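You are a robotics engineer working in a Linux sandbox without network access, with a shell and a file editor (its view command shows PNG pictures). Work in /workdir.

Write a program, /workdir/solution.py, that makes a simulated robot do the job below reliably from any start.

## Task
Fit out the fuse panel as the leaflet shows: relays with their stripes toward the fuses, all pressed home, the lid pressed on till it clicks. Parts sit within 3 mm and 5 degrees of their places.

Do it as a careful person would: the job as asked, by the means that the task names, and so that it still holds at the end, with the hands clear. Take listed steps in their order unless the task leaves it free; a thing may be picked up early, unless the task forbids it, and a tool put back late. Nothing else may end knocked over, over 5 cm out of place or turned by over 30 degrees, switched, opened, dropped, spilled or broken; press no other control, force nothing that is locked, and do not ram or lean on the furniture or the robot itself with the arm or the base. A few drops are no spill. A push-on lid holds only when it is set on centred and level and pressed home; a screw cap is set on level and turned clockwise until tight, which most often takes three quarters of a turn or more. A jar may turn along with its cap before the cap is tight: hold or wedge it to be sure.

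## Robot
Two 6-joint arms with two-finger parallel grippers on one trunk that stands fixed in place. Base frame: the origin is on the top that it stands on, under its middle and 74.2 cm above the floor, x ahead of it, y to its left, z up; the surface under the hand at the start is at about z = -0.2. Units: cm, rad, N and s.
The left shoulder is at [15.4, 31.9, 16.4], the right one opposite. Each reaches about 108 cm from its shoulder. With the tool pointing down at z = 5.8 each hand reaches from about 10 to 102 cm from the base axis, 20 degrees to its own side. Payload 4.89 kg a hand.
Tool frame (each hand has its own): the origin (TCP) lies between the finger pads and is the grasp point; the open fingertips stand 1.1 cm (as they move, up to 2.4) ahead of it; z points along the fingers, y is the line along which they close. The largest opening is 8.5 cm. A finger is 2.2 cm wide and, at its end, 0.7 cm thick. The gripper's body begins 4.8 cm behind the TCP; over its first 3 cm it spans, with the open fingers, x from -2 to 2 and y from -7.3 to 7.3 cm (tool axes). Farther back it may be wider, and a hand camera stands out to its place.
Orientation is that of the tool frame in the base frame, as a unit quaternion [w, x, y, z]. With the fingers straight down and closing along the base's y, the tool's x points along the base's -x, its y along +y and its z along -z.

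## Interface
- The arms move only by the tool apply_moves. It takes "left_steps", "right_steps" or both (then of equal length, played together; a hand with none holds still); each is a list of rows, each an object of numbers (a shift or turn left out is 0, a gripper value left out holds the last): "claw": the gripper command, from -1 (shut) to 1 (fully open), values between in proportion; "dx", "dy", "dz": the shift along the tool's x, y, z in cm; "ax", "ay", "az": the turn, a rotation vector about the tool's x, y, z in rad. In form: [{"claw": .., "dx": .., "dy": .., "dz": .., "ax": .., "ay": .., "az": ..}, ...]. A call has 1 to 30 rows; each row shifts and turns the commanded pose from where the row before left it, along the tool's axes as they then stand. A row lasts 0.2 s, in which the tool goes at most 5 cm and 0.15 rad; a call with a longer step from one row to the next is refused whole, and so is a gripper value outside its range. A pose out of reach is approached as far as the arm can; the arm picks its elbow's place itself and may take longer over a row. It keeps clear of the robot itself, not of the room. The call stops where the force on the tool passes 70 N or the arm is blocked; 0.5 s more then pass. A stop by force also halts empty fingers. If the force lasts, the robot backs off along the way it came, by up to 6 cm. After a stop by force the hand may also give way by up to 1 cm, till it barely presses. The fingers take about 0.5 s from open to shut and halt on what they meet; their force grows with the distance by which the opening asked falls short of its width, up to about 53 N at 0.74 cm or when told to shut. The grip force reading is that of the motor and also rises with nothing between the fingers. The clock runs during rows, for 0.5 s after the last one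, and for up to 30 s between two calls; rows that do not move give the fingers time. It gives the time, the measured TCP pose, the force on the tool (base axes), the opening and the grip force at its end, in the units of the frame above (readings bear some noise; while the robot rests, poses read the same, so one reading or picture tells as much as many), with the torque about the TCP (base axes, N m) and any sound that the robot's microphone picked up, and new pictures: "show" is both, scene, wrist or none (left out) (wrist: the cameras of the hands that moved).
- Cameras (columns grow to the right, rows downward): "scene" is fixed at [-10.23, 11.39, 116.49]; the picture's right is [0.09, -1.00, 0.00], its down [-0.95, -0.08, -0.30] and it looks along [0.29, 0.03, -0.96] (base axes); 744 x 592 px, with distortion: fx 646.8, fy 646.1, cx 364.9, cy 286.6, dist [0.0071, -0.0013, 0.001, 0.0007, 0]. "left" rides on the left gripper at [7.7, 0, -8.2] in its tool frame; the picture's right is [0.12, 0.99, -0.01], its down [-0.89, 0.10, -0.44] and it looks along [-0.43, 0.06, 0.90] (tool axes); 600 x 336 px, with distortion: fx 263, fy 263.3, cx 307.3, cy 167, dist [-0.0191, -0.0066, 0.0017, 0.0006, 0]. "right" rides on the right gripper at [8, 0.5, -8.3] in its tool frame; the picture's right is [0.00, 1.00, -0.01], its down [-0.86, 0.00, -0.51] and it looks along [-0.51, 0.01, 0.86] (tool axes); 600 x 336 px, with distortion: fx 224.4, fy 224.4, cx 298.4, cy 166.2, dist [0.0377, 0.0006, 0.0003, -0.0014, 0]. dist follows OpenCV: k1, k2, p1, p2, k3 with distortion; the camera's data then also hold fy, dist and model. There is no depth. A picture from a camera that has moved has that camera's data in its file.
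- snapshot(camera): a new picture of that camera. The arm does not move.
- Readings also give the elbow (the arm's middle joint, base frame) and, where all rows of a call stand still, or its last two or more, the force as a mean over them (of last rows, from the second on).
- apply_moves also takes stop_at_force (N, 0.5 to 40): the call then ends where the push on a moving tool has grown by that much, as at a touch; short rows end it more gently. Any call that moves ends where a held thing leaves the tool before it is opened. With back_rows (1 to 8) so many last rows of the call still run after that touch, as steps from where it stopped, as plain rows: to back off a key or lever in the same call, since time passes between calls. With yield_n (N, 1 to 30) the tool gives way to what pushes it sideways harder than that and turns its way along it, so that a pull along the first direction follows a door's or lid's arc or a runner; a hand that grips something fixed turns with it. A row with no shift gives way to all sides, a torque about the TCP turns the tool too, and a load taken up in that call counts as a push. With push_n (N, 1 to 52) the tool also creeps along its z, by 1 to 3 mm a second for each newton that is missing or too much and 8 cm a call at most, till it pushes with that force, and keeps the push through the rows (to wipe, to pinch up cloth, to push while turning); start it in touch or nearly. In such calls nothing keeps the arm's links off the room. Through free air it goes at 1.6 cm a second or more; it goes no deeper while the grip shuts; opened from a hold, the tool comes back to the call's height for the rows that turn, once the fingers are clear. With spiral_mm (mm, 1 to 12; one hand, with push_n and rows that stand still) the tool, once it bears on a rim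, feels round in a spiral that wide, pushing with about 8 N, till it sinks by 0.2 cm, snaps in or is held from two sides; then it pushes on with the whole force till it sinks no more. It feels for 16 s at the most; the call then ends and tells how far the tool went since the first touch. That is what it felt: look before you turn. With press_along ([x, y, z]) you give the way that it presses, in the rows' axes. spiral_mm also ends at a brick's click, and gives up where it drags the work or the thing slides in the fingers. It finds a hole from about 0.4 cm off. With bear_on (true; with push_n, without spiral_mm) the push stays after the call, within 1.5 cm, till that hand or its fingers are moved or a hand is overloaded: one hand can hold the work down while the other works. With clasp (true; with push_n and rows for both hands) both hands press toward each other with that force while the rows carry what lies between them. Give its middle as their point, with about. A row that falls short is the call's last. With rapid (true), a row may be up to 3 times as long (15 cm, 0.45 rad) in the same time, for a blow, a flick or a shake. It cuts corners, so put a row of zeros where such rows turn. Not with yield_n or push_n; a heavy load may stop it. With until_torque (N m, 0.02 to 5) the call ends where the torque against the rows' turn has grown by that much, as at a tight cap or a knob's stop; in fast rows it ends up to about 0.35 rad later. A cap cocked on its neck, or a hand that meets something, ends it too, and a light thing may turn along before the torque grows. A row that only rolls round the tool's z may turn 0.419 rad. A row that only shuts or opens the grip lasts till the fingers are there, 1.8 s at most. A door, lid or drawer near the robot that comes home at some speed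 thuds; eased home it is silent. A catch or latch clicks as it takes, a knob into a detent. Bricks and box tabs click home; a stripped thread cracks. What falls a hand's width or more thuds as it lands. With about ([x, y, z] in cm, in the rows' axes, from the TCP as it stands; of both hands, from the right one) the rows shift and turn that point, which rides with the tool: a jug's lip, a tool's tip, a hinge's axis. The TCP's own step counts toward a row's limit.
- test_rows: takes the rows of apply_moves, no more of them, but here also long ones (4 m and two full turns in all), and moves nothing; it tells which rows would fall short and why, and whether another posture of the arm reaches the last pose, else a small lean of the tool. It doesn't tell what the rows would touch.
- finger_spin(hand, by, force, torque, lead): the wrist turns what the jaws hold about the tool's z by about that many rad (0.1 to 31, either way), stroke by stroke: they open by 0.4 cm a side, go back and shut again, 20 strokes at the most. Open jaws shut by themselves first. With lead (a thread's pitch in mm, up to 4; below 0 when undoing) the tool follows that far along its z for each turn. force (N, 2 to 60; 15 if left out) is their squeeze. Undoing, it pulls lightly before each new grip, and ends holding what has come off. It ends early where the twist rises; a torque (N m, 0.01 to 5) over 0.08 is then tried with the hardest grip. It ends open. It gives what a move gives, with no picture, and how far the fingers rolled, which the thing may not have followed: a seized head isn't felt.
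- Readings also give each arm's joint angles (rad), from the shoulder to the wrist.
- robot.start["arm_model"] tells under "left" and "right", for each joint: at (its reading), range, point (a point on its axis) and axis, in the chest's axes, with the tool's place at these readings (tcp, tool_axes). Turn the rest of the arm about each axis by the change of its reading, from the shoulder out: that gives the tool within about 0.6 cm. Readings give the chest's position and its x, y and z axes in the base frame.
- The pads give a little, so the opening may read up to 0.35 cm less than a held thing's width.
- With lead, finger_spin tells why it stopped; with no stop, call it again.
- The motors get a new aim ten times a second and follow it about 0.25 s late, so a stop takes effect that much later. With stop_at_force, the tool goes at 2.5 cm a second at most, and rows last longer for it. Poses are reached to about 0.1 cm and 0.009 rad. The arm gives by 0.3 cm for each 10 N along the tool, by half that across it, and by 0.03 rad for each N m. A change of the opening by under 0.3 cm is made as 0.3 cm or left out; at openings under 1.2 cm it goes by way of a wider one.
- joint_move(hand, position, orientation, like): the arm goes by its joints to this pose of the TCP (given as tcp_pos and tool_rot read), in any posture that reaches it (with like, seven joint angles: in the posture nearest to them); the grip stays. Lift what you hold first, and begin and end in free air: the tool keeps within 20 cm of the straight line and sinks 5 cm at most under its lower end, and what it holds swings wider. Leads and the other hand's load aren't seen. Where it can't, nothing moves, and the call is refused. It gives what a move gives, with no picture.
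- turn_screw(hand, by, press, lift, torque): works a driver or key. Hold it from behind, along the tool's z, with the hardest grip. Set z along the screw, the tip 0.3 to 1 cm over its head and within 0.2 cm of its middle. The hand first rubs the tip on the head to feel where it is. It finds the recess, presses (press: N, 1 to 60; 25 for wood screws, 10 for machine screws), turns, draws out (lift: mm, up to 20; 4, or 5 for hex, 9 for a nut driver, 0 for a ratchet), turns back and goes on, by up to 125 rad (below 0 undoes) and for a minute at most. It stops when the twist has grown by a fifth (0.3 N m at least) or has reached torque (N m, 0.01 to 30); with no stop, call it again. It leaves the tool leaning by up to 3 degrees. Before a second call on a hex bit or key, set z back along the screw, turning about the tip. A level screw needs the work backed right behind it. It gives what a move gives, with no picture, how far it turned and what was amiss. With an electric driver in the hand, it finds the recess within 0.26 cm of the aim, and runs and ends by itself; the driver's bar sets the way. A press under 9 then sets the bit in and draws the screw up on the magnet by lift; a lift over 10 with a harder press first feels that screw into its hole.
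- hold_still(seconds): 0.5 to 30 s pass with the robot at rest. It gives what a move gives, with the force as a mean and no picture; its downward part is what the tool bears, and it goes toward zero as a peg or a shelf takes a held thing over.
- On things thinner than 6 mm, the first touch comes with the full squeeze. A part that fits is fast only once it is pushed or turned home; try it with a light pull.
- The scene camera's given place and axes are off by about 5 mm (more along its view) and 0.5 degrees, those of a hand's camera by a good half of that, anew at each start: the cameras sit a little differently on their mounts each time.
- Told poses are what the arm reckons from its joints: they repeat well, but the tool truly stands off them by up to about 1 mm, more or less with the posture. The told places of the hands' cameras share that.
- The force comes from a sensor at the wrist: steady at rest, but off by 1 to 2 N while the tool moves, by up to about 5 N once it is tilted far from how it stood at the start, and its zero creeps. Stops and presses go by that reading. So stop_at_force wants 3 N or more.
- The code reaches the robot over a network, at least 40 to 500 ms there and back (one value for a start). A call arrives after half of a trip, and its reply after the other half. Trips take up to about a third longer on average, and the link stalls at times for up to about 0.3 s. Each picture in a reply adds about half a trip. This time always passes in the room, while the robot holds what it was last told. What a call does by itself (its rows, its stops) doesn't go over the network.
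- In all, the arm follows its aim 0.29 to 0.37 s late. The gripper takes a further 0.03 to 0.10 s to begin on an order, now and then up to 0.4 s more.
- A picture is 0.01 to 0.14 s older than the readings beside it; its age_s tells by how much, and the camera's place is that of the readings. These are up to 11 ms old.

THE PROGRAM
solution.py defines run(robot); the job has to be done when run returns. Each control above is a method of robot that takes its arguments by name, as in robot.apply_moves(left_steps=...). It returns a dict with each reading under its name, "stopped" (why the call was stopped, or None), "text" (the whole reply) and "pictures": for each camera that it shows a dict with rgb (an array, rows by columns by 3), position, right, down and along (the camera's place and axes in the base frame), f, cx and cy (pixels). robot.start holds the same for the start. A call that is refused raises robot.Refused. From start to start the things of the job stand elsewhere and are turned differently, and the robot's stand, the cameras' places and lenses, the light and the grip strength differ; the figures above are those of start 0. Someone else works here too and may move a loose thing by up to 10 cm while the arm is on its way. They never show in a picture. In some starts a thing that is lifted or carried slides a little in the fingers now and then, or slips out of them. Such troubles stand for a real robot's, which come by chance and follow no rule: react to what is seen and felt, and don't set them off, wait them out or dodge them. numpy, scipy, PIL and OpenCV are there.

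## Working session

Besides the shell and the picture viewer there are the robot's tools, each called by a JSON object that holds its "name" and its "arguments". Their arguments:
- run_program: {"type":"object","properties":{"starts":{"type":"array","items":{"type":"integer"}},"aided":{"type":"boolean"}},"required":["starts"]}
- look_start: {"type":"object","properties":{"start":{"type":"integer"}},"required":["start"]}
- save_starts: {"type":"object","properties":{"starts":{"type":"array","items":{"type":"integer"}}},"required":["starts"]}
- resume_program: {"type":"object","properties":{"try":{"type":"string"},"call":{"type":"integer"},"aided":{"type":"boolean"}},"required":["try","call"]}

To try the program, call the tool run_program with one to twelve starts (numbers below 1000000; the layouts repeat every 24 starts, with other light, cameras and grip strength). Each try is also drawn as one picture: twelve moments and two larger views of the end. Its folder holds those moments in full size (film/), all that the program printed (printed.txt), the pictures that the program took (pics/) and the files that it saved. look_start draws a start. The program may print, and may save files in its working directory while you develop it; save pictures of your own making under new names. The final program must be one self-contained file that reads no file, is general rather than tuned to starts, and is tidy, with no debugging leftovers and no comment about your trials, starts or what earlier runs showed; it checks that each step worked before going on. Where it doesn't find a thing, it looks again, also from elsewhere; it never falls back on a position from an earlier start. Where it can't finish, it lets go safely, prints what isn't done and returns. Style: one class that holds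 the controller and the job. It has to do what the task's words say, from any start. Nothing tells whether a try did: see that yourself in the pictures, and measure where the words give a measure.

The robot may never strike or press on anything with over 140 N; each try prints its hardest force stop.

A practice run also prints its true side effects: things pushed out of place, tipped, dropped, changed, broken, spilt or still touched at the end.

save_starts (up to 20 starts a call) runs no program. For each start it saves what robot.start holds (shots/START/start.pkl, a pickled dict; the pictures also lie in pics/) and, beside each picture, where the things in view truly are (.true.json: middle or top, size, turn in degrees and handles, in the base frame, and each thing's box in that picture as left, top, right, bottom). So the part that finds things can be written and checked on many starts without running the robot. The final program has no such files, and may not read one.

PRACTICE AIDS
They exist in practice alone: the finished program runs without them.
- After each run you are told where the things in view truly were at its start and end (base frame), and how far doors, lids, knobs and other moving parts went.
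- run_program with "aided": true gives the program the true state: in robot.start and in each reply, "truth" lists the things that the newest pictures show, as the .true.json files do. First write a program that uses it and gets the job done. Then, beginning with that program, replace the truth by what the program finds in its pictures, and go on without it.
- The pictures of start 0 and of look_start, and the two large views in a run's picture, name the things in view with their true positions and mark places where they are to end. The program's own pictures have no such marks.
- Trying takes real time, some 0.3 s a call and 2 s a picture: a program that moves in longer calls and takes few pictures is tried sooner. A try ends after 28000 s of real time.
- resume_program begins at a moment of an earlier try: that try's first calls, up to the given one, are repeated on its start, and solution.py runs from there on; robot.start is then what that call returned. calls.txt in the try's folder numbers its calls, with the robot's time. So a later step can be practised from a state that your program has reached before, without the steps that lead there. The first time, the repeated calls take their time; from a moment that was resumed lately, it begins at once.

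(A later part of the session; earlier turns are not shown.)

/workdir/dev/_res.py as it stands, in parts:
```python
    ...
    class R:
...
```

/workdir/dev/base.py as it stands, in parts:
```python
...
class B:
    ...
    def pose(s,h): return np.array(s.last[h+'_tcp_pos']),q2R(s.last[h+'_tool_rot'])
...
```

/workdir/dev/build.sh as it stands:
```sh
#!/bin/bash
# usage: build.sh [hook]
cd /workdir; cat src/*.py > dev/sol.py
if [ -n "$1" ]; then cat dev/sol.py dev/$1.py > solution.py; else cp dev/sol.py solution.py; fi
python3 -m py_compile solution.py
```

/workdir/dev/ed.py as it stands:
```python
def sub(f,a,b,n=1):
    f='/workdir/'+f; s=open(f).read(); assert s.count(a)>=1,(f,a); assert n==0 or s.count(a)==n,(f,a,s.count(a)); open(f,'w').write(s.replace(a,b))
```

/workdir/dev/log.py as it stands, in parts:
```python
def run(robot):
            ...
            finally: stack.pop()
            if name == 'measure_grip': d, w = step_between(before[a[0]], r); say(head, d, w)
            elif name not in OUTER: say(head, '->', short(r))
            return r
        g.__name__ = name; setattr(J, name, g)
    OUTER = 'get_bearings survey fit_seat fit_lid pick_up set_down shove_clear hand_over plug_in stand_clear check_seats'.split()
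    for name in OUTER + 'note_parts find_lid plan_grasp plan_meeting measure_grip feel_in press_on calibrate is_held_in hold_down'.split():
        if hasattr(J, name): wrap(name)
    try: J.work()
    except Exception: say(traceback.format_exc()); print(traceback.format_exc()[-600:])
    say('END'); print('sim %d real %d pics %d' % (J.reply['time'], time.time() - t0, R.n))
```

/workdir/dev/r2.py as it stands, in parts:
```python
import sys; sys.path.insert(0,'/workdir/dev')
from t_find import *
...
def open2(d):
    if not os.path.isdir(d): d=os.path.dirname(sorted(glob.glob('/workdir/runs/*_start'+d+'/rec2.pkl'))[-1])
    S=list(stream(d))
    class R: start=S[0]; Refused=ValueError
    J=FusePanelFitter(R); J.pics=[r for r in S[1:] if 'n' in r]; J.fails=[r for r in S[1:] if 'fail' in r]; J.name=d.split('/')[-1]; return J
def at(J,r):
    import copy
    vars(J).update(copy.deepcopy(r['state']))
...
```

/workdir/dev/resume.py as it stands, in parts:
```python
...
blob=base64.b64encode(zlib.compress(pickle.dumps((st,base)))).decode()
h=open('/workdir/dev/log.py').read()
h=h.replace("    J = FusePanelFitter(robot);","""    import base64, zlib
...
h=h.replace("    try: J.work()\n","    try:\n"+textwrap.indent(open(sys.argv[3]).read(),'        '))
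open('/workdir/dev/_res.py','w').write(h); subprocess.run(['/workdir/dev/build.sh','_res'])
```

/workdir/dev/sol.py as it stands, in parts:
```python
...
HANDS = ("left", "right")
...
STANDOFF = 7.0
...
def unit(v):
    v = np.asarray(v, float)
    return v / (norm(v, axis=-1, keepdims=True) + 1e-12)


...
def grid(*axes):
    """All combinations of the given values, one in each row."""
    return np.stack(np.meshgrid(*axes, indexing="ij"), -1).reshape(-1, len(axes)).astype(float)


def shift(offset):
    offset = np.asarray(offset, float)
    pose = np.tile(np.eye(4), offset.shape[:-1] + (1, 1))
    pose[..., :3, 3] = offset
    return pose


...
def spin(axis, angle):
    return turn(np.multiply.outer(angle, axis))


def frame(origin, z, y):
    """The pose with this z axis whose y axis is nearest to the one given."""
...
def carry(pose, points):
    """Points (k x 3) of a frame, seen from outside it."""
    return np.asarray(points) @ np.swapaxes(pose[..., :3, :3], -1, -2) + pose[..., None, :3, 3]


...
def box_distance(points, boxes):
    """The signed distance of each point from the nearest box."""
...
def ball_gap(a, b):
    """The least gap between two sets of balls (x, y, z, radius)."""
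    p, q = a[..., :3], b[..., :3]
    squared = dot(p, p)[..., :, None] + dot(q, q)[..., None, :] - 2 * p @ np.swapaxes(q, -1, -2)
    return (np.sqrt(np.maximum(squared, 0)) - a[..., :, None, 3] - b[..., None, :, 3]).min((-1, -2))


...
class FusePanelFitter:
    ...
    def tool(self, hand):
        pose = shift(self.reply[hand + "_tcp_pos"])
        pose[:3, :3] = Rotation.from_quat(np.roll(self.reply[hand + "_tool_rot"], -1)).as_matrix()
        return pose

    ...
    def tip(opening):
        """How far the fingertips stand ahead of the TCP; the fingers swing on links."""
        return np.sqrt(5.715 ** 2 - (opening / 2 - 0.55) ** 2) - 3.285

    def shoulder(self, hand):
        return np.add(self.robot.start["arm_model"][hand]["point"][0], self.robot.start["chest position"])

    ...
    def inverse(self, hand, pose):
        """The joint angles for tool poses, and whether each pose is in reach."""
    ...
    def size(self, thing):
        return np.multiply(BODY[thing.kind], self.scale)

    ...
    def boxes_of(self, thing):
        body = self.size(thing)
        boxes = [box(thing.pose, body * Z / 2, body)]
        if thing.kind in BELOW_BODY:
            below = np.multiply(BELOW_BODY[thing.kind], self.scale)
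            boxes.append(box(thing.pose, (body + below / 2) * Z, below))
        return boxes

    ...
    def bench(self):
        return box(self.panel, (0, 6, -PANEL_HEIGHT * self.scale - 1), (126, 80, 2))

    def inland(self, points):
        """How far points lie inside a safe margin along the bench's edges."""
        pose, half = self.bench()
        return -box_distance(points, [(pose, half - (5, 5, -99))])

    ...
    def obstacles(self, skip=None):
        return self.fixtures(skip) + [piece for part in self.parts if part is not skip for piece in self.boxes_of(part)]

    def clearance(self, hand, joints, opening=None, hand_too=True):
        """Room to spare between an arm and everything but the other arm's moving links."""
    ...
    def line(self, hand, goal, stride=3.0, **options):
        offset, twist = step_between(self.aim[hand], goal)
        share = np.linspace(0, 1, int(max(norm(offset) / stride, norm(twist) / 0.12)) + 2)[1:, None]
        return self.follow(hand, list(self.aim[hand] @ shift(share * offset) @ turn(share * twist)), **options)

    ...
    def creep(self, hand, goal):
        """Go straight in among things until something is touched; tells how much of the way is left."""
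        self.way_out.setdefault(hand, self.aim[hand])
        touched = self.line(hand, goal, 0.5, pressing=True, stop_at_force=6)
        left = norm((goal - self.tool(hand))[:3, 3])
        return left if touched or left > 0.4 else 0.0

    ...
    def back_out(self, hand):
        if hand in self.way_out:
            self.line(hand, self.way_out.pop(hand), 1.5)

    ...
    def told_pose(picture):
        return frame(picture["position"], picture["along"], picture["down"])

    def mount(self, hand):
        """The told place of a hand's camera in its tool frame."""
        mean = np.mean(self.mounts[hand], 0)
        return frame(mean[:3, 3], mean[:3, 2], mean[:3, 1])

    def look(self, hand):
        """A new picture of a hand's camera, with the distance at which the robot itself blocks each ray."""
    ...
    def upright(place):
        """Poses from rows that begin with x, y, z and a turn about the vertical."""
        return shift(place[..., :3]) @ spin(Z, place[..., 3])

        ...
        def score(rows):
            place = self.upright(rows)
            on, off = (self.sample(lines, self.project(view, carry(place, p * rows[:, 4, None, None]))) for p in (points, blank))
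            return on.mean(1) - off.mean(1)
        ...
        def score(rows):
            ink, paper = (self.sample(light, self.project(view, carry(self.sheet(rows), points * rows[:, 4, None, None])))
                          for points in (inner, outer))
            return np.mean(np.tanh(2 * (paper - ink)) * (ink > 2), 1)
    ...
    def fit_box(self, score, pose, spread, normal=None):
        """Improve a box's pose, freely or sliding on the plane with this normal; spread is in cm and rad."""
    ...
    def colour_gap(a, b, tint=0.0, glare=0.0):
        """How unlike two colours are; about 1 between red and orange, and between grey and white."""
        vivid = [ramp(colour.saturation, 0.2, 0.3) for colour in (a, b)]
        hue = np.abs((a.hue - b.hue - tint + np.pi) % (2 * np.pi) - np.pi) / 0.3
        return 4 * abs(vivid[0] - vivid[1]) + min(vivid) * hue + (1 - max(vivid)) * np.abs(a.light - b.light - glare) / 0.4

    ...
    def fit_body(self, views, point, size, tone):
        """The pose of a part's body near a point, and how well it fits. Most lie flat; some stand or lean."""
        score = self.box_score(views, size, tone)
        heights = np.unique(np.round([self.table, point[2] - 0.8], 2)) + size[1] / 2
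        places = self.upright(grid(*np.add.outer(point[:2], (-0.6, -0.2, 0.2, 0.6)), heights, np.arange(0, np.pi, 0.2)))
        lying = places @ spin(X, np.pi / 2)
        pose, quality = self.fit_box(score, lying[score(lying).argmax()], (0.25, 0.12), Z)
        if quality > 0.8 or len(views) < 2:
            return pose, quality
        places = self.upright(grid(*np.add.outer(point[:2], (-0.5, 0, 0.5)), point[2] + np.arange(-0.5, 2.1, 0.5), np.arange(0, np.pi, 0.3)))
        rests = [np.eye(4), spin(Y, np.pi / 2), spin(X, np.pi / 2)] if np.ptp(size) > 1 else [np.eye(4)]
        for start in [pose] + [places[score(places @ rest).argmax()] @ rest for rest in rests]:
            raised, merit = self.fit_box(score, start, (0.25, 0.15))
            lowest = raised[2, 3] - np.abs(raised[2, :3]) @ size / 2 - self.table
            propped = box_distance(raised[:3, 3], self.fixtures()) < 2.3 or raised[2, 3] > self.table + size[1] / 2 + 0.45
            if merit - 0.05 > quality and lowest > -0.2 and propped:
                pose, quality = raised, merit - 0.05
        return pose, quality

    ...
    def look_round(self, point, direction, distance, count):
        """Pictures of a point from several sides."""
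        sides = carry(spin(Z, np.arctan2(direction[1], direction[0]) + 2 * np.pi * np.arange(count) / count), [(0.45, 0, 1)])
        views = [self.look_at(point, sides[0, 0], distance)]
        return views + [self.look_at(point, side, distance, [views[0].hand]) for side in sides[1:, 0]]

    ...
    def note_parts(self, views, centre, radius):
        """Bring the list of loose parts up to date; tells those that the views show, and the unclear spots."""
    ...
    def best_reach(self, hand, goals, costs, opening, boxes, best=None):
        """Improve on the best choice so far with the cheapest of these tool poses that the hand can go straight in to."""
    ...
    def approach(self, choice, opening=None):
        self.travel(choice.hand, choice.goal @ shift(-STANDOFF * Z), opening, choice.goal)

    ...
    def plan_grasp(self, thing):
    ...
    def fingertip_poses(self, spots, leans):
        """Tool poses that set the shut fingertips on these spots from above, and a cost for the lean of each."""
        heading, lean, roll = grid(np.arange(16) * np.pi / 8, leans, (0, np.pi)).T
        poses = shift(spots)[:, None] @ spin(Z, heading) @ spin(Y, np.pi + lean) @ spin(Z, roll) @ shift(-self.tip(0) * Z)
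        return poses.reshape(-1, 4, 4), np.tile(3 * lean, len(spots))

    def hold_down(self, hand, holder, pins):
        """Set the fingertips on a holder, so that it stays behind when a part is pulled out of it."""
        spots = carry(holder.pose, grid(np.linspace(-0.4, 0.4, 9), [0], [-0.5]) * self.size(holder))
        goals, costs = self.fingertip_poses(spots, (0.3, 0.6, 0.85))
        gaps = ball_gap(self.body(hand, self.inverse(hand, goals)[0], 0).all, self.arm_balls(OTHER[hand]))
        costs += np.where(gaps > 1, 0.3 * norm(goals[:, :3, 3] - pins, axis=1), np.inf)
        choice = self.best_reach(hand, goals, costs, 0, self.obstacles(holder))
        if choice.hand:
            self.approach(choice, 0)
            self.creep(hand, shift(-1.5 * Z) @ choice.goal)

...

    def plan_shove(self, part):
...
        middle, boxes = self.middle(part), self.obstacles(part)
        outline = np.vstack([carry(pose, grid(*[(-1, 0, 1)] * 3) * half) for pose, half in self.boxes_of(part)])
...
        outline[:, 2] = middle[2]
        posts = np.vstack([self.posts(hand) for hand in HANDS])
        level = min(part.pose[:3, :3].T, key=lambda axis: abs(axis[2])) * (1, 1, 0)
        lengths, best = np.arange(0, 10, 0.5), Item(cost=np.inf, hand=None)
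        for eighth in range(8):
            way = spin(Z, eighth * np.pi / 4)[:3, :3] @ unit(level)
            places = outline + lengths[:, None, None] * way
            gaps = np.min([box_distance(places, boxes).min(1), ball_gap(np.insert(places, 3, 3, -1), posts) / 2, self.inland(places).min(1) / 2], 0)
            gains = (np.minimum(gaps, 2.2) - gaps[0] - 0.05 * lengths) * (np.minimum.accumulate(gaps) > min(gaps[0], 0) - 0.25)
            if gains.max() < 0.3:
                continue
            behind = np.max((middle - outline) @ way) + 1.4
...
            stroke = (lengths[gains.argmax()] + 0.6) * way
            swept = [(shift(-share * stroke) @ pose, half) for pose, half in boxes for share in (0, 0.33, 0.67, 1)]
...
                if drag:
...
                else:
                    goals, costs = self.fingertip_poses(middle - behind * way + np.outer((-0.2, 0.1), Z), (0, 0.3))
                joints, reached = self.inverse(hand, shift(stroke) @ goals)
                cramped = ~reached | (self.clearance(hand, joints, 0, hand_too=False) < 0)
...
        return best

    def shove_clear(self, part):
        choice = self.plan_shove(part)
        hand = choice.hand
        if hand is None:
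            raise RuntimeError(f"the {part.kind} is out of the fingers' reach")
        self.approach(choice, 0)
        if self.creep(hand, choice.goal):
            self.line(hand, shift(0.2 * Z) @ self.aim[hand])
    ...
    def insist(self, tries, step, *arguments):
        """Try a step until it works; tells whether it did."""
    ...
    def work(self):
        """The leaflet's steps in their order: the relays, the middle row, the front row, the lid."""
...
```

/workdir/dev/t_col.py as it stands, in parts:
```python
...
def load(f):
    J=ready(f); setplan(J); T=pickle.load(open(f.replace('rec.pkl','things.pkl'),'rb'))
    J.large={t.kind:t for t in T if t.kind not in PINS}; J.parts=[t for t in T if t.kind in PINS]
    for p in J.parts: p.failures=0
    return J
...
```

```bash
cd /workdir && cp -r src tmp/src_a && python3 - <<'E'
import re
f='/workdir/src/60_grasp.py'; s=open(f).read()
i=s.index('    def plan_shove(self, part):')
tail=s[i:]
new='''    def plan_shove(self, part):
        """Where to set the shut fingertips down, behind a hemmed-in part or else on it, and the stroke that takes it to open bench."""
        middle, boxes = self.middle(part), self.obstacles(part)
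        outline = np.vstack([carry(pose, grid(*[(-1, 0, 1)] * 3) * half) for pose, half in self.boxes_of(part)])
        above = np.append(middle[:2], outline[:, 2].max() + 0.3)
        outline[:, 2] = middle[2]
        posts = np.vstack([self.posts(hand) for hand in HANDS])
        level = min(part.pose[:3, :3].T, key=lambda axis: abs(axis[2])) * (1, 1, 0)
        lengths, best = np.arange(0, 10, 0.5), Item(cost=np.inf, hand=None)
        for eighth in range(8):
            way = spin(Z, eighth * np.pi / 4)[:3, :3] @ unit(level)
            places = outline + lengths[:, None, None] * way
            gaps = np.min([box_distance(places, boxes).min(1), ball_gap(np.insert(places, 3, 3, -1), posts) / 2, self.inland(places).min(1) / 2], 0)
            gains = (np.minimum(gaps, 2.2) - gaps[0] - 0.05 * lengths) * (np.minimum.accumulate(gaps) > min(gaps[0], 0) - 0.25)
            if gains.max() < 0.3:
                continue
            behind = np.max((middle - outline) @ way) + 1.4
            ahead = 0.5 / np.max(np.abs(way @ part.pose[:3, :3]) / self.size(part))
            stroke = (lengths[gains.argmax()] + 0.6) * way
            swept = [(shift(-share * stroke) @ pose, half) for pose, half in boxes for share in (0, 0.33, 0.67, 1)]
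            for drag, hand in product((False, True), HANDS):
                if drag:
                    goals, costs = self.fingertip_poses(above + np.outer((0.25, 0.6), ahead * way), (0.1, 0.5, 0.9, 1.1))
                    goals = goals @ shift(np.outer(1.1 * np.sign(goals[:, 2, 0]), X))  # their lower corner is to bear
                else:
                    goals, costs = self.fingertip_poses(middle - behind * way + np.outer((-0.2, 0.1), Z), (0, 0.3))
                joints, reached = self.inverse(hand, shift(stroke) @ goals)
                cramped = ~reached | (self.clearance(hand, joints, 0, hand_too=False) < 0)
                best = self.best_reach(hand, goals, costs + (4 if drag else eighth % 2) + 4 * cramped - 2 * gains.max(), 0, swept, best)
                if not hasattr(best, "stroke"):
                    best.stroke, best.drag = stroke, drag
        return best

    def shove_clear(self, part):
        choice = self.plan_shove(part)
        hand = choice.hand
        if hand is None:
            raise RuntimeError(f"the {part.kind} is out of the fingers' reach")
        self.approach(choice, 0)
        if self.creep(hand, choice.goal):
            self.line(hand, shift(0.2 * Z) @ self.aim[hand])
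        if choice.drag:
            for goal in (self.aim[hand], shift(choice.stroke) @ self.aim[hand]):
                goal = shift((self.aim[hand] - goal)[2, 3] * Z) @ goal
                self.line(hand, goal, 0.4, pressing=True, push_n=6, press_along=(-goal[2, :3]).tolist())
                self.aim[hand] = self.tool(hand)
        else:
            self.creep(hand, shift(choice.stroke) @ self.aim[hand])
        self.way_out[hand] = self.aim[hand] @ shift(-STANDOFF * Z)
        self.back_out(hand)
        part.pose = shift(0.7 * choice.stroke) @ part.pose

'''
print(repr(tail[-120:]))
open(f,'w').write(s[:i]+new)
E
cat src/*.py > dev/sol.py
cat > dev/t_base.py <<'E'
import sys; sys.path.insert(0,'/workdir/dev')
from r2 import *
J=open2('139'); at(J,J.pics[71])
p=min(J.parts,key=lambda p:norm(J.middle(p)-(14.4,49.3,0)))
def put(x,y,a):
    p.pose=shift((x,y,J.table+0.42))@spin(Z,np.radians(a))@frame(0*Z,Y,Z)@shift(-J.size(p)*Z/2)
cases=[(14.4,49.3,-142),(13.9,48.5,-178),(13.9,48.5,2),(13.5,48.2,-178),(13.1,47.9,-160)]
for az in (-130,-90,-45,0,80,130):
    for r in (9.6,10.5): cases.append((round(6+r*np.cos(np.radians(az)),1),round(42+r*np.sin(np.radians(az)),1),az*2.3))
for x,y,a in cases:
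    put(x,y,a); c=J.plan_grasp(p); t=time.time(); s=J.plan_shove(p)
    print(x,y,a,'r %.1f'%np.hypot(x-6,y-42),'grasp',c.hand,round(c.cost,1),'shove',s.hand,round(s.cost,1),s.hand and (s.drag,s.stroke,round(np.arccos(-s.goal[2,2]),1)),round(time.time()-t,1))
E
python3 dev/t_base.py
```

```text
'aim[hand] @ shift(-STANDOFF * Z)\n        self.back_out(hand)\n        part.pose = shift(0.7 * choice.stroke) @ part.pose\n'
14.4 49.3 -142 r 11.1 grasp left 11.3 shove left 3.5 (True, array([4.81, 3.76, 0.  ]), np.float64(0.9)) 0.5
13.9 48.5 -178 r 10.2 grasp None inf shove right 3.3 (True, array([8.59, 0.3 , 0.  ]), np.float64(1.1)) 0.5
13.9 48.5 2 r 10.2 grasp None inf shove right 3.7 (True, array([8.1 , 0.28, 0.  ]), np.float64(1.1)) 0.6
13.5 48.2 -178 r 9.7 grasp None inf shove right 8.1 (True, array([9.09, 0.32, 0.  ]), np.float64(1.1)) 0.7
13.1 47.9 -160 r 9.2 grasp None inf shove right 16.2 (True, array([8.08, 2.94, 0.  ]), np.float64(1.1)) 0.6
-0.2 34.6 -299.0 r 9.7 grasp right 18.0 shove right 14.4 (True, array([-4.42, -1.27,  0.  ]), np.float64(0.5)) 0.7
-0.7 34.0 -299.0 r 10.4 grasp right 13.8 shove left 7.9 (True, array([-2.23, -4.02,  0.  ]), np.float64(1.1)) 0.6
6.0 32.4 -206.99999999999997 r 9.6 grasp right 21.2 shove right 12.1 (True, array([ 2.35, -7.23,  0.  ]), np.float64(0.9)) 0.7
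6.0 31.5 -206.99999999999997 r 10.5 grasp right 13.9 shove right 4.4 (True, array([-4.59, -9.  ,  0.  ]), np.float64(1.1)) 0.6
12.8 35.2 -103.49999999999999 r 9.6 grasp right 23.4 shove right 3.2 (True, array([ 4.49, -7.33,  0.  ]), np.float64(0.9)) 0.7
13.4 34.6 -103.49999999999999 r 10.5 grasp right 15.3 shove right 1.9 (True, array([ 3.97, -6.48,  0.  ]), np.float64(0.5)) 0.6
15.6 42.0 0.0 r 9.6 grasp right 12.3 shove right 8.7 (True, array([6.79, 6.79, 0.  ]), np.float64(0.9)) 0.8
16.5 42.0 0.0 r 10.5 grasp right 11.9 shove right 3.3 (True, array([6.08, 6.08, 0.  ]), np.float64(0.9)) 0.4
7.7 51.5 184.0 r 9.7 grasp None inf shove left 13.9 (True, array([5.64, 6.49, 0.  ]), np.float64(1.1)) 0.6
7.8 52.3 184.0 r 10.5 grasp None inf shove left 6.3 (True, array([4.99, 5.74, 0.  ]), np.float64(1.1)) 0.4
-0.2 49.4 299.0 r 9.7 grasp None inf shove None inf None 0.6
-0.7 50.0 299.0 r 10.4 grasp None inf shove None inf None 0.6
```

```bash
cd /workdir && python3 - <<'E'
import sys; sys.path.insert(0,'dev')
from ed import sub
sub('src/60_grasp.py','''            for goal in (self.aim[hand], shift(choice.stroke) @ self.aim[hand]):
                goal = shift((self.aim[hand] - goal)[2, 3] * Z) @ goal
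                self.line(hand, goal, 0.4, pressing=True, push_n=6, press_along=(-goal[2, :3]).tolist())
''','''            for stroke in (0 * Z, choice.stroke):
                self.line(hand, shift(stroke) @ self.aim[hand], 0.4, pressing=True, push_n=6, press_along=(-choice.goal[2, :3]).tolist())
''')
h=open('dev/log.py').read()
body='''    try:
        J.insist(4, J.get_bearings)
        for part in sorted(J.parts, key=lambda p: min(norm((J.middle(p) - J.shoulder(k))[:2]) for k in HANDS))[:3]:
            place = J.middle(part)
            seen, _ = J.note_parts(J.look_round(place, X, 19, 2), place, 8)
            part = min(seen, key=lambda p: norm(J.middle(p) - place)); place = J.middle(part)
            g = J.plan_grasp(part); keep = J.fingertip_poses
            J.fingertip_poses = lambda spots, leans: (lambda a: (a[0], a[1] + 50 * (len(leans) == 2)))(keep(spots, leans))
            c = J.plan_shove(part)
            print(part.kind, place, 'grasp %.1f' % g.cost, c.hand, c.hand and (c.drag, c.stroke, round(float(np.arccos(-c.goal[2, 2])), 1)), 'call', R.calls, 'pic', R.n)
            if c.hand:
                J.insist(1, J.shove_clear, part)
                seen, _ = J.note_parts(J.look_round(place + c.stroke / 2, X, 19, 2), place + c.stroke / 2, 8)
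                print('   moved', [J.middle(p) - place for p in seen if J.colour_gap(p.colour, part.colour) < 1])
            J.fingertip_poses = keep
'''
open('dev/_res.py','w').write(h.replace("    try: J.work()\n",body))
E
dev/build.sh _res
```

```text
(no output)
```

{"name": "run_program", "arguments": {"starts": [163,43,166,157], "aided": true}}

```text
start 163: the program ran to its end; ended at 224 s after 102 calls; force stops 0; side effects: none; picture: runs/042_start163/film.png
truly, at the start (base frame, cm): blade fuse middle [15.0, 14.5, 0.0], turned -46.0 degrees; blade fuse middle [49.2, 11.1, 0.0], turned -104.0 degrees; blade fuse middle [40.3, 7.8, 0.0], turned 15.0 degrees; blade fuse middle [14.8, 48.8, 0.0], turned -142.0 degrees; blade fuse middle [35.9, 20.7, 0.0], turned -130.0 degrees; blade fuse middle [9.5, 22.4, 0.0], turned 121.0 degrees; blade fuse middle [44.4, 31.4, 0.0], turned 180.0 degrees; blade fuse middle [12.4, 29.6, 0.0], turned -173.0 degrees; blade fuse middle [44.2, 16.2, 0.0], turned -56.0 degrees; cube relay middle [17.9, -4.2, 0.8], turned -122.0 degrees; cube relay middle [48.7, 0.8, 0.8], turned 80.0 degrees; cube relay middle [15.4, -18.4, 0.8], turned 157.0 degrees; cube relay middle [31.7, -17.1, 2.3], turned -3.0 degrees; cube relay middle [21.7, -12.2, 0.8], turned -9.0 degrees; panel lid middle [47.4, -21.6, 2.7], turned -81.0 degrees; fuse panel leaflet middle [64.3, 10.2, 12.1], turned -79.0 degrees
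truly, at the end (base frame, cm): blade fuse middle [15.0, 14.5, 0.0], turned -46.0 degrees; blade fuse middle [49.2, 11.1, 0.0], turned -104.0 degrees; blade fuse middle [3.3, 25.1, 0.0], turned 91.0 degrees; blade fuse middle [40.3, 7.8, 0.0], turned 15.0 degrees; blade fuse middle [22.6, 47.8, 0.0], turned -142.0 degrees; blade fuse middle [35.9, 20.7, 0.0], turned -130.0 degrees; blade fuse middle [9.5, 22.4, 0.0], turned 121.0 degrees; blade fuse middle [44.4, 31.4, 0.0], turned 180.0 degrees; blade fuse middle [15.8, 27.0, 0.0], turned -173.0 degrees; blade fuse middle [44.2, 16.2, 0.0], turned -56.0 degrees; cube relay middle [17.9, -4.2, 0.8], turned -122.0 degrees; cube relay middle [48.7, 0.8, 0.8], turned 80.0 degrees; cube relay middle [15.4, -18.4, 0.8], turned 157.0 degrees; cube relay middle [31.7, -17.1, 2.3], turned -3.0 degrees; cube relay middle [21.7, -12.2, 0.8], turned -9.0 degrees; panel lid middle [47.4, -21.6, 2.7], turned -81.0 degrees
fuse [14.51 49.23  0.42] grasp 12.0 right (True, array([ 8.03, -1.1 ,  0.  ]), 0.9) call 59 pic 26
   moved [array([ 7.77, -1.01, -0.42])]
fuse [12.32 30.22 -0.  ] grasp 7.7 right (True, array([ 3.67, -2.77,  0.  ]), 0.5) call 75 pic 30
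   moved [array([ 3.39, -2.64,  0.  ])]
fuse [ 5.59 26.92 -0.  ] grasp 9.3 right (True, array([-1.8 , -1.88,  0.  ]), 0.1) call 90 pic 34
   moved [array([-1.74, -1.8 ,  0.  ])]
sim 223 real 176 pics 36

start 43: the program ran to its end; ended at 212 s after 102 calls; force stops 0; side effects: none; picture: runs/042_start43/film.png
truly, at the start (base frame, cm): blade fuse middle [15.0, 14.5, 0.0], turned -46.0 degrees; blade fuse middle [49.2, 11.1, 0.0], turned -104.0 degrees; blade fuse middle [5.0, 26.9, 0.0], turned 91.0 degrees; blade fuse middle [40.3, 7.8, 0.0], turned 15.0 degrees; blade fuse middle [35.9, 20.7, 0.0], turned -130.0 degrees; blade fuse middle [9.5, 22.4, 0.0], turned 121.0 degrees; blade fuse middle [44.4, 31.4, 0.0], turned 180.0 degrees; blade fuse middle [44.2, 16.2, 0.0], turned -56.0 degrees; cube relay middle [17.9, -4.2, 0.8], turned -122.0 degrees; cube relay middle [48.7, 0.8, 0.8], turned 80.0 degrees; cube relay middle [15.4, -18.4, 0.8], turned 157.0 degrees; cube relay middle [31.7, -17.1, 2.3], turned -3.0 degrees; cube relay middle [21.7, -12.2, 0.8], turned -9.0 degrees; panel lid middle [47.4, -21.6, 2.7], turned -81.0 degrees; fuse panel leaflet middle [64.3, 10.2, 12.1], turned -79.0 degrees; relay holder middle [32.0, -17.2, 0.5], turned -79.0 degrees
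truly, at the end (base frame, cm): blade fuse middle [15.0, 14.5, 0.0], turned -46.0 degrees; blade fuse middle [49.2, 11.1, 0.0], turned -104.0 degrees; blade fuse middle [2.8, 24.7, 0.0], turned 91.0 degrees; blade fuse middle [40.3, 7.8, 0.0], turned 15.0 degrees; blade fuse middle [22.8, 47.9, 0.0], turned -143.0 degrees; blade fuse middle [35.9, 20.7, 0.0], turned -130.0 degrees; blade fuse middle [9.5, 22.4, 0.0], turned 121.0 degrees; blade fuse middle [44.4, 31.4, 0.0], turned 180.0 degrees; blade fuse middle [15.9, 26.7, 0.0], turned -173.0 degrees; blade fuse middle [44.2, 16.2, 0.0], turned -56.0 degrees; cube relay middle [17.9, -4.2, 0.8], turned -122.0 degrees; cube relay middle [48.7, 0.8, 0.8], turned 80.0 degrees; cube relay middle [15.4, -18.4, 0.8], turned 157.0 degrees; cube relay middle [31.7, -17.1, 2.3], turned -3.0 degrees; cube relay middle [21.7, -12.2, 0.8], turned -9.0 degrees; panel lid middle [47.4, -21.6, 2.7], turned -81.0 degrees
fuse [14.32 49.34 -0.01] grasp 11.7 right (True, array([ 8.02, -1.15,  0.  ]), 0.9) call 59 pic 26
   moved [array([ 8.12, -0.94,  0.  ])]
fuse [12.28 30.25 -0.01] grasp 7.9 right (True, array([ 3.6 , -2.86,  0.  ]), 0.5) call 75 pic 30
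   moved [array([ 3.58, -2.93,  0.  ])]
fuse [ 5.55 26.95 -0.01] grasp 9.3 right (True, array([-2.16, -2.22,  0.  ]), 0.1) call 90 pic 34
   moved [array([-2.17, -2.21,  0.  ])]
sim 211 real 173 pics 36

start 166: the program ran to its end; ended at 199 s after 94 calls; force stops 0; side effects: none; picture: runs/042_start166/film.png
truly, at the start (base frame, cm): blade fuse middle [39.6, 23.9, -0.4], turned -4.0 degrees; blade fuse middle [30.8, 48.3, -0.4], turned -113.0 degrees; blade fuse middle [26.5, 22.9, -0.4], turned 146.0 degrees; blade fuse middle [8.4, 3.2, -0.4], turned 41.0 degrees; blade fuse middle [33.0, 24.2, -0.4], turned -69.0 degrees; blade fuse middle [8.1, 12.6, -0.4], turned 90.0 degrees; blade fuse middle [42.3, 33.9, -0.4], turned -27.0 degrees; blade fuse middle [-0.3, 30.6, -0.4], turned 116.0 degrees; blade fuse middle [22.7, -4.3, -0.3], turned 99.0 degrees; cube relay middle [41.6, 14.7, 0.6], turned 148.0 degrees; cube relay middle [41.5, -1.2, 0.6], turned -23.0 degrees; cube relay middle [36.0, 8.4, 0.6], turned -155.0 degrees; cube relay middle [7.0, -12.9, 0.6], turned 166.0 degrees; cube relay middle [15.1, -8.7, 0.6], turned 69.0 degrees; panel lid middle [42.6, -24.2, 2.5], turned -116.0 degrees; fuse panel leaflet middle [60.3, 16.5, 11.7], turned -84.0 degrees
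truly, at the end (base frame, cm): blade fuse middle [39.6, 23.9, -0.4], turned -4.0 degrees; blade fuse middle [6.2, 24.4, -0.4], turned 82.0 degrees; blade fuse middle [30.8, 48.3, -0.4], turned -113.0 degrees; blade fuse middle [26.5, 22.9, -0.4], turned 146.0 degrees; blade fuse middle [8.4, 3.2, -0.4], turned 41.0 degrees; blade fuse middle [33.0, 24.2, -0.4], turned -69.0 degrees; blade fuse middle [8.1, 12.6, -0.4], turned 90.0 degrees; blade fuse middle [42.3, 33.9, -0.4], turned -27.0 degrees; blade fuse middle [-1.9, 25.7, -0.4], turned 116.0 degrees; blade fuse middle [22.7, -4.3, -0.3], turned 99.0 degrees; cube relay middle [41.6, 14.7, 0.6], turned 148.0 degrees; cube relay middle [41.5, -1.2, 0.6], turned -23.0 degrees; cube relay middle [7.0, -12.9, 0.6], turned 166.0 degrees; cube relay middle [15.1, -8.7, 0.6], turned 69.0 degrees; panel lid middle [42.6, -24.2, 2.5], turned -116.0 degrees; fuse holder middle [27.3, 37.6, 0.2], turned -26.0 degrees
fuse [ 7.55 30.   -0.33] grasp 10.4 right (True, array([-0.68, -5.56,  0.  ]), 0.5) call 59 pic 26
   moved [array([-0.76, -5.66,  0.  ])]
fuse [ 0.26 30.81 -0.33] grasp 11.9 left (True, array([-1.6 , -4.84,  0.  ]), 0.5) call 77 pic 30
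   moved [array([-1.59, -4.88,  0.  ])]
fuse [30.2  48.56 -0.33] grasp 7.7 None None call 94 pic 34
sim 199 real 162 pics 34

start 157: the program ran to its end; ended at 191 s after 85 calls; force stops 0; side effects: none; picture: runs/042_start157/film.png
truly, at the start (base frame, cm): blade fuse middle [48.7, 11.2, 0.4], turned -37.0 degrees; blade fuse middle [57.4, 32.5, 0.4], turned -51.0 degrees; blade fuse middle [51.9, 49.3, 0.4], turned -53.0 degrees; blade fuse middle [32.1, 19.2, 1.0], turned -171.0 degrees; blade fuse middle [13.7, 30.3, 0.4], turned 144.0 degrees; blade fuse middle [26.3, 28.0, 0.4], turned -33.0 degrees; blade fuse middle [38.4, 48.9, 0.4], turned -96.0 degrees; blade fuse middle [43.7, 28.1, 0.4], turned 33.0 degrees; blade fuse middle [38.7, 20.5, 0.4], turned 65.0 degrees; cube relay middle [11.0, 3.5, 1.3], turned -113.0 degrees; cube relay middle [31.4, -38.0, 1.3], turned -91.0 degrees; cube relay middle [45.2, -1.3, 1.3], turned 118.0 degrees; cube relay middle [22.6, -13.8, 1.3], turned -120.0 degrees; cube relay middle [40.4, 6.3, 1.3], turned 132.0 degrees; panel lid middle [37.3, -19.7, 3.2], turned 94.0 degrees; fuse panel leaflet middle [61.2, -12.4, 14.3], turned -101.0 degrees
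truly, at the end (base frame, cm): blade fuse middle [19.7, 43.1, 0.4], turned 48.0 degrees; blade fuse middle [57.4, 32.5, 0.4], turned -51.0 degrees; blade fuse middle [32.1, 19.2, 1.0], turned -171.0 degrees; blade fuse middle [13.6, 30.1, 0.4], turned 145.0 degrees; blade fuse middle [26.3, 28.0, 0.4], turned -33.0 degrees; blade fuse middle [38.4, 48.9, 0.4], turned -96.0 degrees; blade fuse middle [43.7, 28.1, 0.4], turned 33.0 degrees; blade fuse middle [38.7, 20.5, 0.4], turned 65.0 degrees; cube relay middle [11.0, 3.5, 1.3], turned -113.0 degrees; cube relay middle [31.4, -38.0, 1.3], turned -91.0 degrees; cube relay middle [45.2, -1.3, 1.3], turned 118.0 degrees; cube relay middle [22.6, -13.8, 1.3], turned -120.0 degrees; cube relay middle [40.4, 6.3, 1.3], turned 132.0 degrees; panel lid middle [37.3, -19.7, 3.2], turned 94.0 degrees; fuse holder middle [36.5, 35.0, 0.9], turned -103.0 degrees
fuse [13.91 30.82  0.43] grasp 9.4 right (True, array([ 0.59, -4.56,  0.  ]), 0.5) call 57 pic 26
   moved [array([-0.05, -0.16,  0.  ])]
fuse [19.95 42.7   0.43] grasp 8.4 right (True, array([4.59, 0.33, 0.  ]), 0.5) call 72 pic 30
   moved [array([0.03, 0.06, 0.  ])]
fuse [25.9  27.56  0.43] grasp 4.2 None None call 85 pic 34
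sim 190 real 145 pics 34
```

```bash
cd /workdir && dev/build.sh; grep -A7 "shove_clear" runs/042_start157/log.txt | cut -c1-210; echo; grep -A4 "shove_clear" runs/042_start166/log.txt | cut -c1-210
cat > dev/t_163.py <<'E'
import sys,json; sys.path.insert(0,'/workdir/dev')
from r2 import *
J=open2('/workdir/runs/042_start163'); at(J,J.pics[25])
def old(n,d='/workdir/runs/039_start163/pics/'):
    p=json.load(open(d+n+'.json')); p['rgb']=cv2.imread(d+n+'.png')[...,::-1].copy(); h=n.split('_')[1]
    T=J.told_pose(p)@inv(J.mount(h)); J.reply[h+'_tcp_pos']=T[:3,3]; J.reply[h+'_tool_rot']=np.roll(Rotation.from_matrix(T[:3,:3]).as_quat(),1)
    J.reply[h+'_joint angles']=np.insert(J.inverse(h,T)[0],2,0); J.reply[h+'_gripper_width']=8.5
    J.robot.snapshot=lambda camera:{'pictures':{camera:p}}
    return J.look(h)
if __name__=='__main__':
    for ns in (('409_left','411_left'),('576_left','578_left'),('739_left','741_left')):
        V=[old(n) for n in ns]
        for k in range(3):
            seen,_=J.note_parts(V,np.array([14.4,49,0]),8)
            print(ns,[(J.middle(p),round(p.quality,2),p.pose[:3,2]) for p in seen])
E
python3 dev/t_163.py
```

```text
 114   91 shove_clear fuse[13.9 30.8  0.4] q0.84 h18 call 57 pic 26
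 126   99  *call 62 right {'push_n': 6}  None [14.02, 30.34, 3.47] F [0.1, 0.6, 3.5] w 0.0 []
 127  102  *call 63 right {'push_n': 6}  None [14.59, 25.87, 2.64] F [-0.2, 3.4, 6.7] w 0.0 []
 144  112 note_parts pics[26, 27] [14.21 28.54  0.43] 8 -> [fuse[13.9 30.7  0.4] q0.87 h19]
 150  117 note_parts pics[28, 29] [20.06 42.74  0.43] 8 -> [fuse[20.  42.7  0.4] q0.83 h49]
 150  118 plan_grasp fuse[20.  42.7  0.4] q0.83 h49 -> right c8.4 o4.5
 150  118 shove_clear fuse[20.  42.7  0.4] q0.83 h49 call 72 pic 30
 162  126  *call 75 right {'push_n': 6}  None [20.41, 42.6, 3.47] F [-1.0, 0.4, 4.7] w 0.0 []
 164  128  *call 76 right {'push_n': 6}  None [24.99, 42.99, 2.64] F [-2.3, 0.3, 5.3] w 0.0 []
 178  137 note_parts pics[30, 31] [22.25 42.86  0.43] 8 -> [fuse[20.  42.8  0.4] q0.88 h49]
 190  145 note_parts pics[32, 33] [25.97 27.5   0.43] 8 -> [fuse[25.9 27.6  0.4] q0.87 h18]
 190  145 plan_grasp fuse[25.9 27.6  0.4] q0.87 h18 -> right c4.2 o3.3
 190  145 END

 111   97 shove_clear fuse[ 7.5 30.  -0.3] q0.83 h50 call 59 pic 26
 126  106  *call 65 right {'push_n': 6}  None [7.54, 28.91, 2.7] F [-2.0, -1.2, 4.2] w 0.0 []
 127  109  *call 66 right {'push_n': 6}  None [6.84, 23.41, 2.7] F [-0.8, 1.2, 5.2] w 0.0 []
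 140  116 note_parts pics[26, 27] [ 7.21 27.22 -0.33] 8 -> [fuse[ 0.2 30.8 -0.3] q0.83 h-131, fuse[ 6.8 24.3 -0.3] q0.86 h50]
 153  125 note_parts pics[28, 29] [ 0.3  30.66  0.07] 8 -> [fuse[ 0.3 30.8 -0.3] q0.85 h-131]
--
 153  126 shove_clear fuse[ 0.3 30.8 -0.3] q0.85 h-131 call 77 pic 30
 174  142  *call 83 left {'push_n': 6}  None [-0.17, 29.87, 2.72] F [1.7, 0.1, -0.8] w 0.0 []
 175  145  *call 84 left {'push_n': 6}  None [-1.76, 25.0, 2.65] F [2.5, 1.4, 6.2] w 0.0 []
 190  154 note_parts pics[30, 31] [-0.54 28.39 -0.33] 8 -> [fuse[-1.3 25.9 -0.3] q0.84 h-131]
 199  161 note_parts pics[32, 33] [30.17 48.5  -0.33] 8 -> [fuse[30.2 48.6 -0.3] q0.85 h144]
('409_left', '411_left') [(array([14.44, 49.35,  0.42]), 0.72, array([ 0.61, -0.79,  0.  ]))]
('409_left', '411_left') [(array([14.44, 49.35,  0.42]), 0.72, array([ 0.61, -0.79,  0.  ]))]
('409_left', '411_left') [(array([14.44, 49.35,  0.42]), 0.72, array([ 0.61, -0.79,  0.  ]))]
('576_left', '578_left') [(array([13.87, 48.45, -0.  ]), 0.76, array([ 0.03, -1.  ,  0.  ]))]
('576_left', '578_left') [(array([13.87, 48.45, -0.  ]), 0.76, array([ 0.03, -1.  ,  0.  ]))]
('576_left', '578_left') [(array([13.86, 48.45, -0.  ]), 0.76, array([ 0.03, -1.  ,  0.  ]))]
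('739_left', '741_left') [(array([13.9 , 48.45, -0.  ]), 0.86, array([ 0.03, -1.  ,  0.  ]))]
('739_left', '741_left') [(array([13.9 , 48.46, -0.  ]), 0.86, array([ 0.03, -1.  ,  0.  ]))]
('739_left', '741_left') [(array([13.91, 48.46, -0.  ]), 0.86, array([ 0.03, -1.  ,  0.  ]))]
```

```bash
cd /workdir && python3 - <<'E'
import sys; sys.path.insert(0,'dev')
from ed import sub
sub('src/50_things.py','''        heights = np.unique(np.round([self.table, point[2] - 0.8], 2)) + size[1] / 2
        places = self.upright(grid(*np.add.outer(point[:2], (-0.6, -0.2, 0.2, 0.6)), heights, np.arange(0, np.pi, 0.2)))
        lying = places @ spin(X, np.pi / 2)
        pose, quality = self.fit_box(score, lying[score(lying).argmax()], (0.25, 0.12), Z)
''','''        fits = []
        for height in np.unique(np.round([self.table, point[2] - 0.8], 2)) + size[1] / 2:
            places = self.upright(grid(*np.add.outer(point[:2], (-0.6, -0.2, 0.2, 0.6)), [height], np.arange(0, np.pi, 0.2)))
            lying = places @ spin(X, np.pi / 2)
            fits.append(self.fit_box(score, lying[score(lying).argmax()], (0.25, 0.12), Z))
        pose, quality = max(fits, key=lambda fit: fit[1])
''')
sub('src/60_grasp.py','''        """Tool poses that set the shut fingertips on these spots from above, and a cost for the lean of each."""
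        heading, lean, roll = grid(np.arange(16) * np.pi / 8, leans, (0, np.pi)).T
        poses = shift(spots)[:, None] @ spin(Z, heading) @ spin(Y, np.pi + lean) @ spin(Z, roll) @ shift(-self.tip(0) * Z)
''','''        """Tool poses that set the shut fingertips, or if they lean far their lower corner, on these spots, and a cost for each."""
        heading, lean, roll = grid(np.arange(16) * np.pi / 8, leans, (0, np.pi)).T
        from_spot = shift(np.outer(1.1 * (lean > 0.4), X) - self.tip(0) * Z)
        poses = shift(spots)[:, None] @ spin(Z, heading) @ spin(Y, np.pi + lean) @ from_spot @ spin(Z, roll)
''')
sub('src/60_grasp.py','self.creep(hand, shift(-1.5 * Z) @ choice.goal)','self.creep(hand, shift(-2 * Z) @ choice.goal)')
sub('src/60_grasp.py','''            for drag, hand in product((False, True), HANDS):
                if drag:
                    goals, costs = self.fingertip_poses(above + np.outer((0.25, 0.6), ahead * way), (0.1, 0.5, 0.9, 1.1))
                    goals = goals @ shift(np.outer(1.1 * np.sign(goals[:, 2, 0]), X))  # their lower corner is to bear
                else:
                    goals, costs = self.fingertip_poses(middle - behind * way + np.outer((-0.2, 0.1), Z), (0, 0.3))
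                joints, reached = self.inverse(hand, shift(stroke) @ goals)
                cramped = ~reached | (self.clearance(hand, joints, 0, hand_too=False) < 0)
                best = self.best_reach(hand, goals, costs + (4 if drag else eighth % 2) + 4 * cramped - 2 * gains.max(), 0, swept, best)
''','''            pushes = self.fingertip_poses(middle - behind * way + np.outer((-0.2, 0.1), Z), (0, 0.3, 0.8, 1))
            drags = self.fingertip_poses(above + np.outer((0.25, 0.6), ahead * way), (0, 0.5, 0.9, 1.1))
            for drag, hand in product((False, True), HANDS):
                goals, costs = drags if drag else pushes
                joints, reached = self.inverse(hand, shift(np.outer((0.3, 1), stroke)) @ goals[:, None])
                room = np.where(reached, self.clearance(hand, joints, 0, hand_too=False), -np.inf).min(1)
                costs = costs + np.interp(room, (-2, -1, 0), (30, 6, 0)) + (4 if drag else eighth % 2) - 2 * gains.max()
                costs += max(part.failures - 1, 0) * self.random.uniform()
                best = self.best_reach(hand, goals, costs, 0, swept + self.boxes_of(part) * (not drag), best)
''')
E
cat src/*.py > dev/sol.py; python3 dev/t_163.py | head -4; python3 dev/t_base.py; sed -n '/def plan_shove/,$p' src/60_grasp.py
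```

```text
('409_left', '411_left') [(array([14.39, 49.27, -0.  ]), 0.75, array([ 0.61, -0.79,  0.  ]))]
('409_left', '411_left') [(array([14.39, 49.27, -0.  ]), 0.75, array([ 0.61, -0.79,  0.  ]))]
('409_left', '411_left') [(array([14.39, 49.27, -0.  ]), 0.75, array([ 0.61, -0.79,  0.  ]))]
('576_left', '578_left') [(array([13.86, 48.46, -0.  ]), 0.76, array([ 0.03, -1.  ,  0.  ]))]
14.4 49.3 -142 r 11.1 grasp left 11.3 shove left 3.5 (True, array([4.81, 3.76, 0.  ]), np.float64(0.9)) 1.2
13.9 48.5 -178 r 10.2 grasp None inf shove right 3.3 (True, array([8.59, 0.3 , 0.  ]), np.float64(1.1)) 1.2
13.9 48.5 2 r 10.2 grasp None inf shove right 3.7 (True, array([8.1 , 0.28, 0.  ]), np.float64(1.1)) 1.3
13.5 48.2 -178 r 9.7 grasp None inf shove right 8.1 (True, array([9.09, 0.32, 0.  ]), np.float64(1.1)) 1.2
13.1 47.9 -160 r 9.2 grasp None inf shove right 42.2 (True, array([8.08, 2.94, 0.  ]), np.float64(1.1)) 1.2
-0.2 34.6 -299.0 r 9.7 grasp right 18.1 shove right 14.8 (True, array([-4.42, -1.27,  0.  ]), np.float64(0.5)) 1.0
-0.7 34.0 -299.0 r 10.4 grasp right 13.8 shove left 7.9 (True, array([-2.23, -4.02,  0.  ]), np.float64(1.1)) 1.0
6.0 32.4 -206.99999999999997 r 9.6 grasp right 21.5 shove right 12.1 (True, array([ 2.35, -7.23,  0.  ]), np.float64(0.9)) 1.1
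6.0 31.5 -206.99999999999997 r 10.5 grasp right 14.1 shove right 4.4 (True, array([-4.59, -9.  ,  0.  ]), np.float64(1.1)) 1.1
12.8 35.2 -103.49999999999999 r 9.6 grasp right 23.1 shove right 3.2 (True, array([ 4.49, -7.33,  0.  ]), np.float64(0.9)) 1.2
13.4 34.6 -103.49999999999999 r 10.5 grasp right 15.1 shove right 1.9 (True, array([ 3.97, -6.48,  0.  ]), np.float64(0.5)) 1.1
15.6 42.0 0.0 r 9.6 grasp right 12.4 shove right 8.7 (True, array([6.79, 6.79, 0.  ]), np.float64(0.9)) 1.2
16.5 42.0 0.0 r 10.5 grasp left 11.7 shove right 3.3 (True, array([6.08, 6.08, 0.  ]), np.float64(0.9)) 0.8
7.7 51.5 184.0 r 9.7 grasp None inf shove left 13.9 (True, array([5.64, 6.49, 0.  ]), np.float64(1.1)) 1.2
7.8 52.3 184.0 r 10.5 grasp None inf shove left 6.3 (True, array([4.99, 5.74, 0.  ]), np.float64(1.1)) 1.0
-0.2 49.4 299.0 r 9.7 grasp None inf shove None inf None 1.4
-0.7 50.0 299.0 r 10.4 grasp None inf shove None inf None 1.4
    def plan_shove(self, part):
        """Where to set the shut fingertips down, behind a hemmed-in part or else on it, and the stroke that takes it to open bench."""
        middle, boxes = self.middle(part), self.obstacles(part)
        outline = np.vstack([carry(pose, grid(*[(-1, 0, 1)] * 3) * half) for pose, half in self.boxes_of(part)])
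        above = np.append(middle[:2], outline[:, 2].max() + 0.3)
        outline[:, 2] = middle[2]
        posts = np.vstack([self.posts(hand) for hand in HANDS])
        level = min(part.pose[:3, :3].T, key=lambda axis: abs(axis[2])) * (1, 1, 0)
        lengths, best = np.arange(0, 10, 0.5), Item(cost=np.inf, hand=None)
        for eighth in range(8):
            way = spin(Z, eighth * np.pi / 4)[:3, :3] @ unit(level)
            places = outline + lengths[:, None, None] * way
            gaps = np.min([box_distance(places, boxes).min(1), ball_gap(np.insert(places, 3, 3, -1), posts) / 2, self.inland(places).min(1) / 2], 0)
            gains = (np.minimum(gaps, 2.2) - gaps[0] - 0.05 * lengths) * (np.minimum.accumulate(gaps) > min(gaps[0], 0) - 0.25)
            if gains.max() < 0.3:
                continue
            behind = np.max((middle - outline) @ way) + 1.4
            ahead = 0.5 / np.max(np.abs(way @ part.pose[:3, :3]) / self.size(part))
            stroke = (lengths[gains.argmax()] + 0.6) * way
            swept = [(shift(-share * stroke) @ pose, half) for pose, half in boxes for share in (0, 0.33, 0.67, 1)]
            pushes = self.fingertip_poses(middle - behind * way + np.outer((-0.2, 0.1), Z), (0, 0.3, 0.8, 1))
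            drags = self.fingertip_poses(above + np.outer((0.25, 0.6), ahead * way), (0, 0.5, 0.9, 1.1))
            for drag, hand in product((False, True), HANDS):
                goals, costs = drags if drag else pushes
                joints, reached = self.inverse(hand, shift(np.outer((0.3, 1), stroke)) @ goals[:, None])
                room = np.where(reached, self.clearance(hand, joints, 0, hand_too=False), -np.inf).min(1)
                costs = costs + np.interp(room, (-2, -1, 0), (30, 6, 0)) + (4 if drag else eighth % 2) - 2 * gains.max()
                costs += max(part.failures - 1, 0) * self.random.uniform()
                best = self.best_reach(hand, goals, costs, 0, swept + self.boxes_of(part) * (not drag), best)
                if not hasattr(best, "stroke"):
                    best.stroke, best.drag = stroke, drag
        return best

    def shove_clear(self, part):
        choice = self.plan_shove(part)
        hand = choice.hand
        if hand is None:
            raise RuntimeError(f"the {part.kind} is out of the fingers' reach")
        self.approach(choice, 0)
        if self.creep(hand, choice.goal):
            self.line(hand, shift(0.2 * Z) @ self.aim[hand])
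        if choice.drag:
            for stroke in (0 * Z, choice.stroke):
                self.line(hand, shift(stroke) @ self.aim[hand], 0.4, pressing=True, push_n=6, press_along=(-choice.goal[2, :3]).tolist())
                self.aim[hand] = self.tool(hand)
        else:
            self.creep(hand, shift(choice.stroke) @ self.aim[hand])
        self.way_out[hand] = self.aim[hand] @ shift(-STANDOFF * Z)
        self.back_out(hand)
        part.pose = shift(0.7 * choice.stroke) @ part.pose
```

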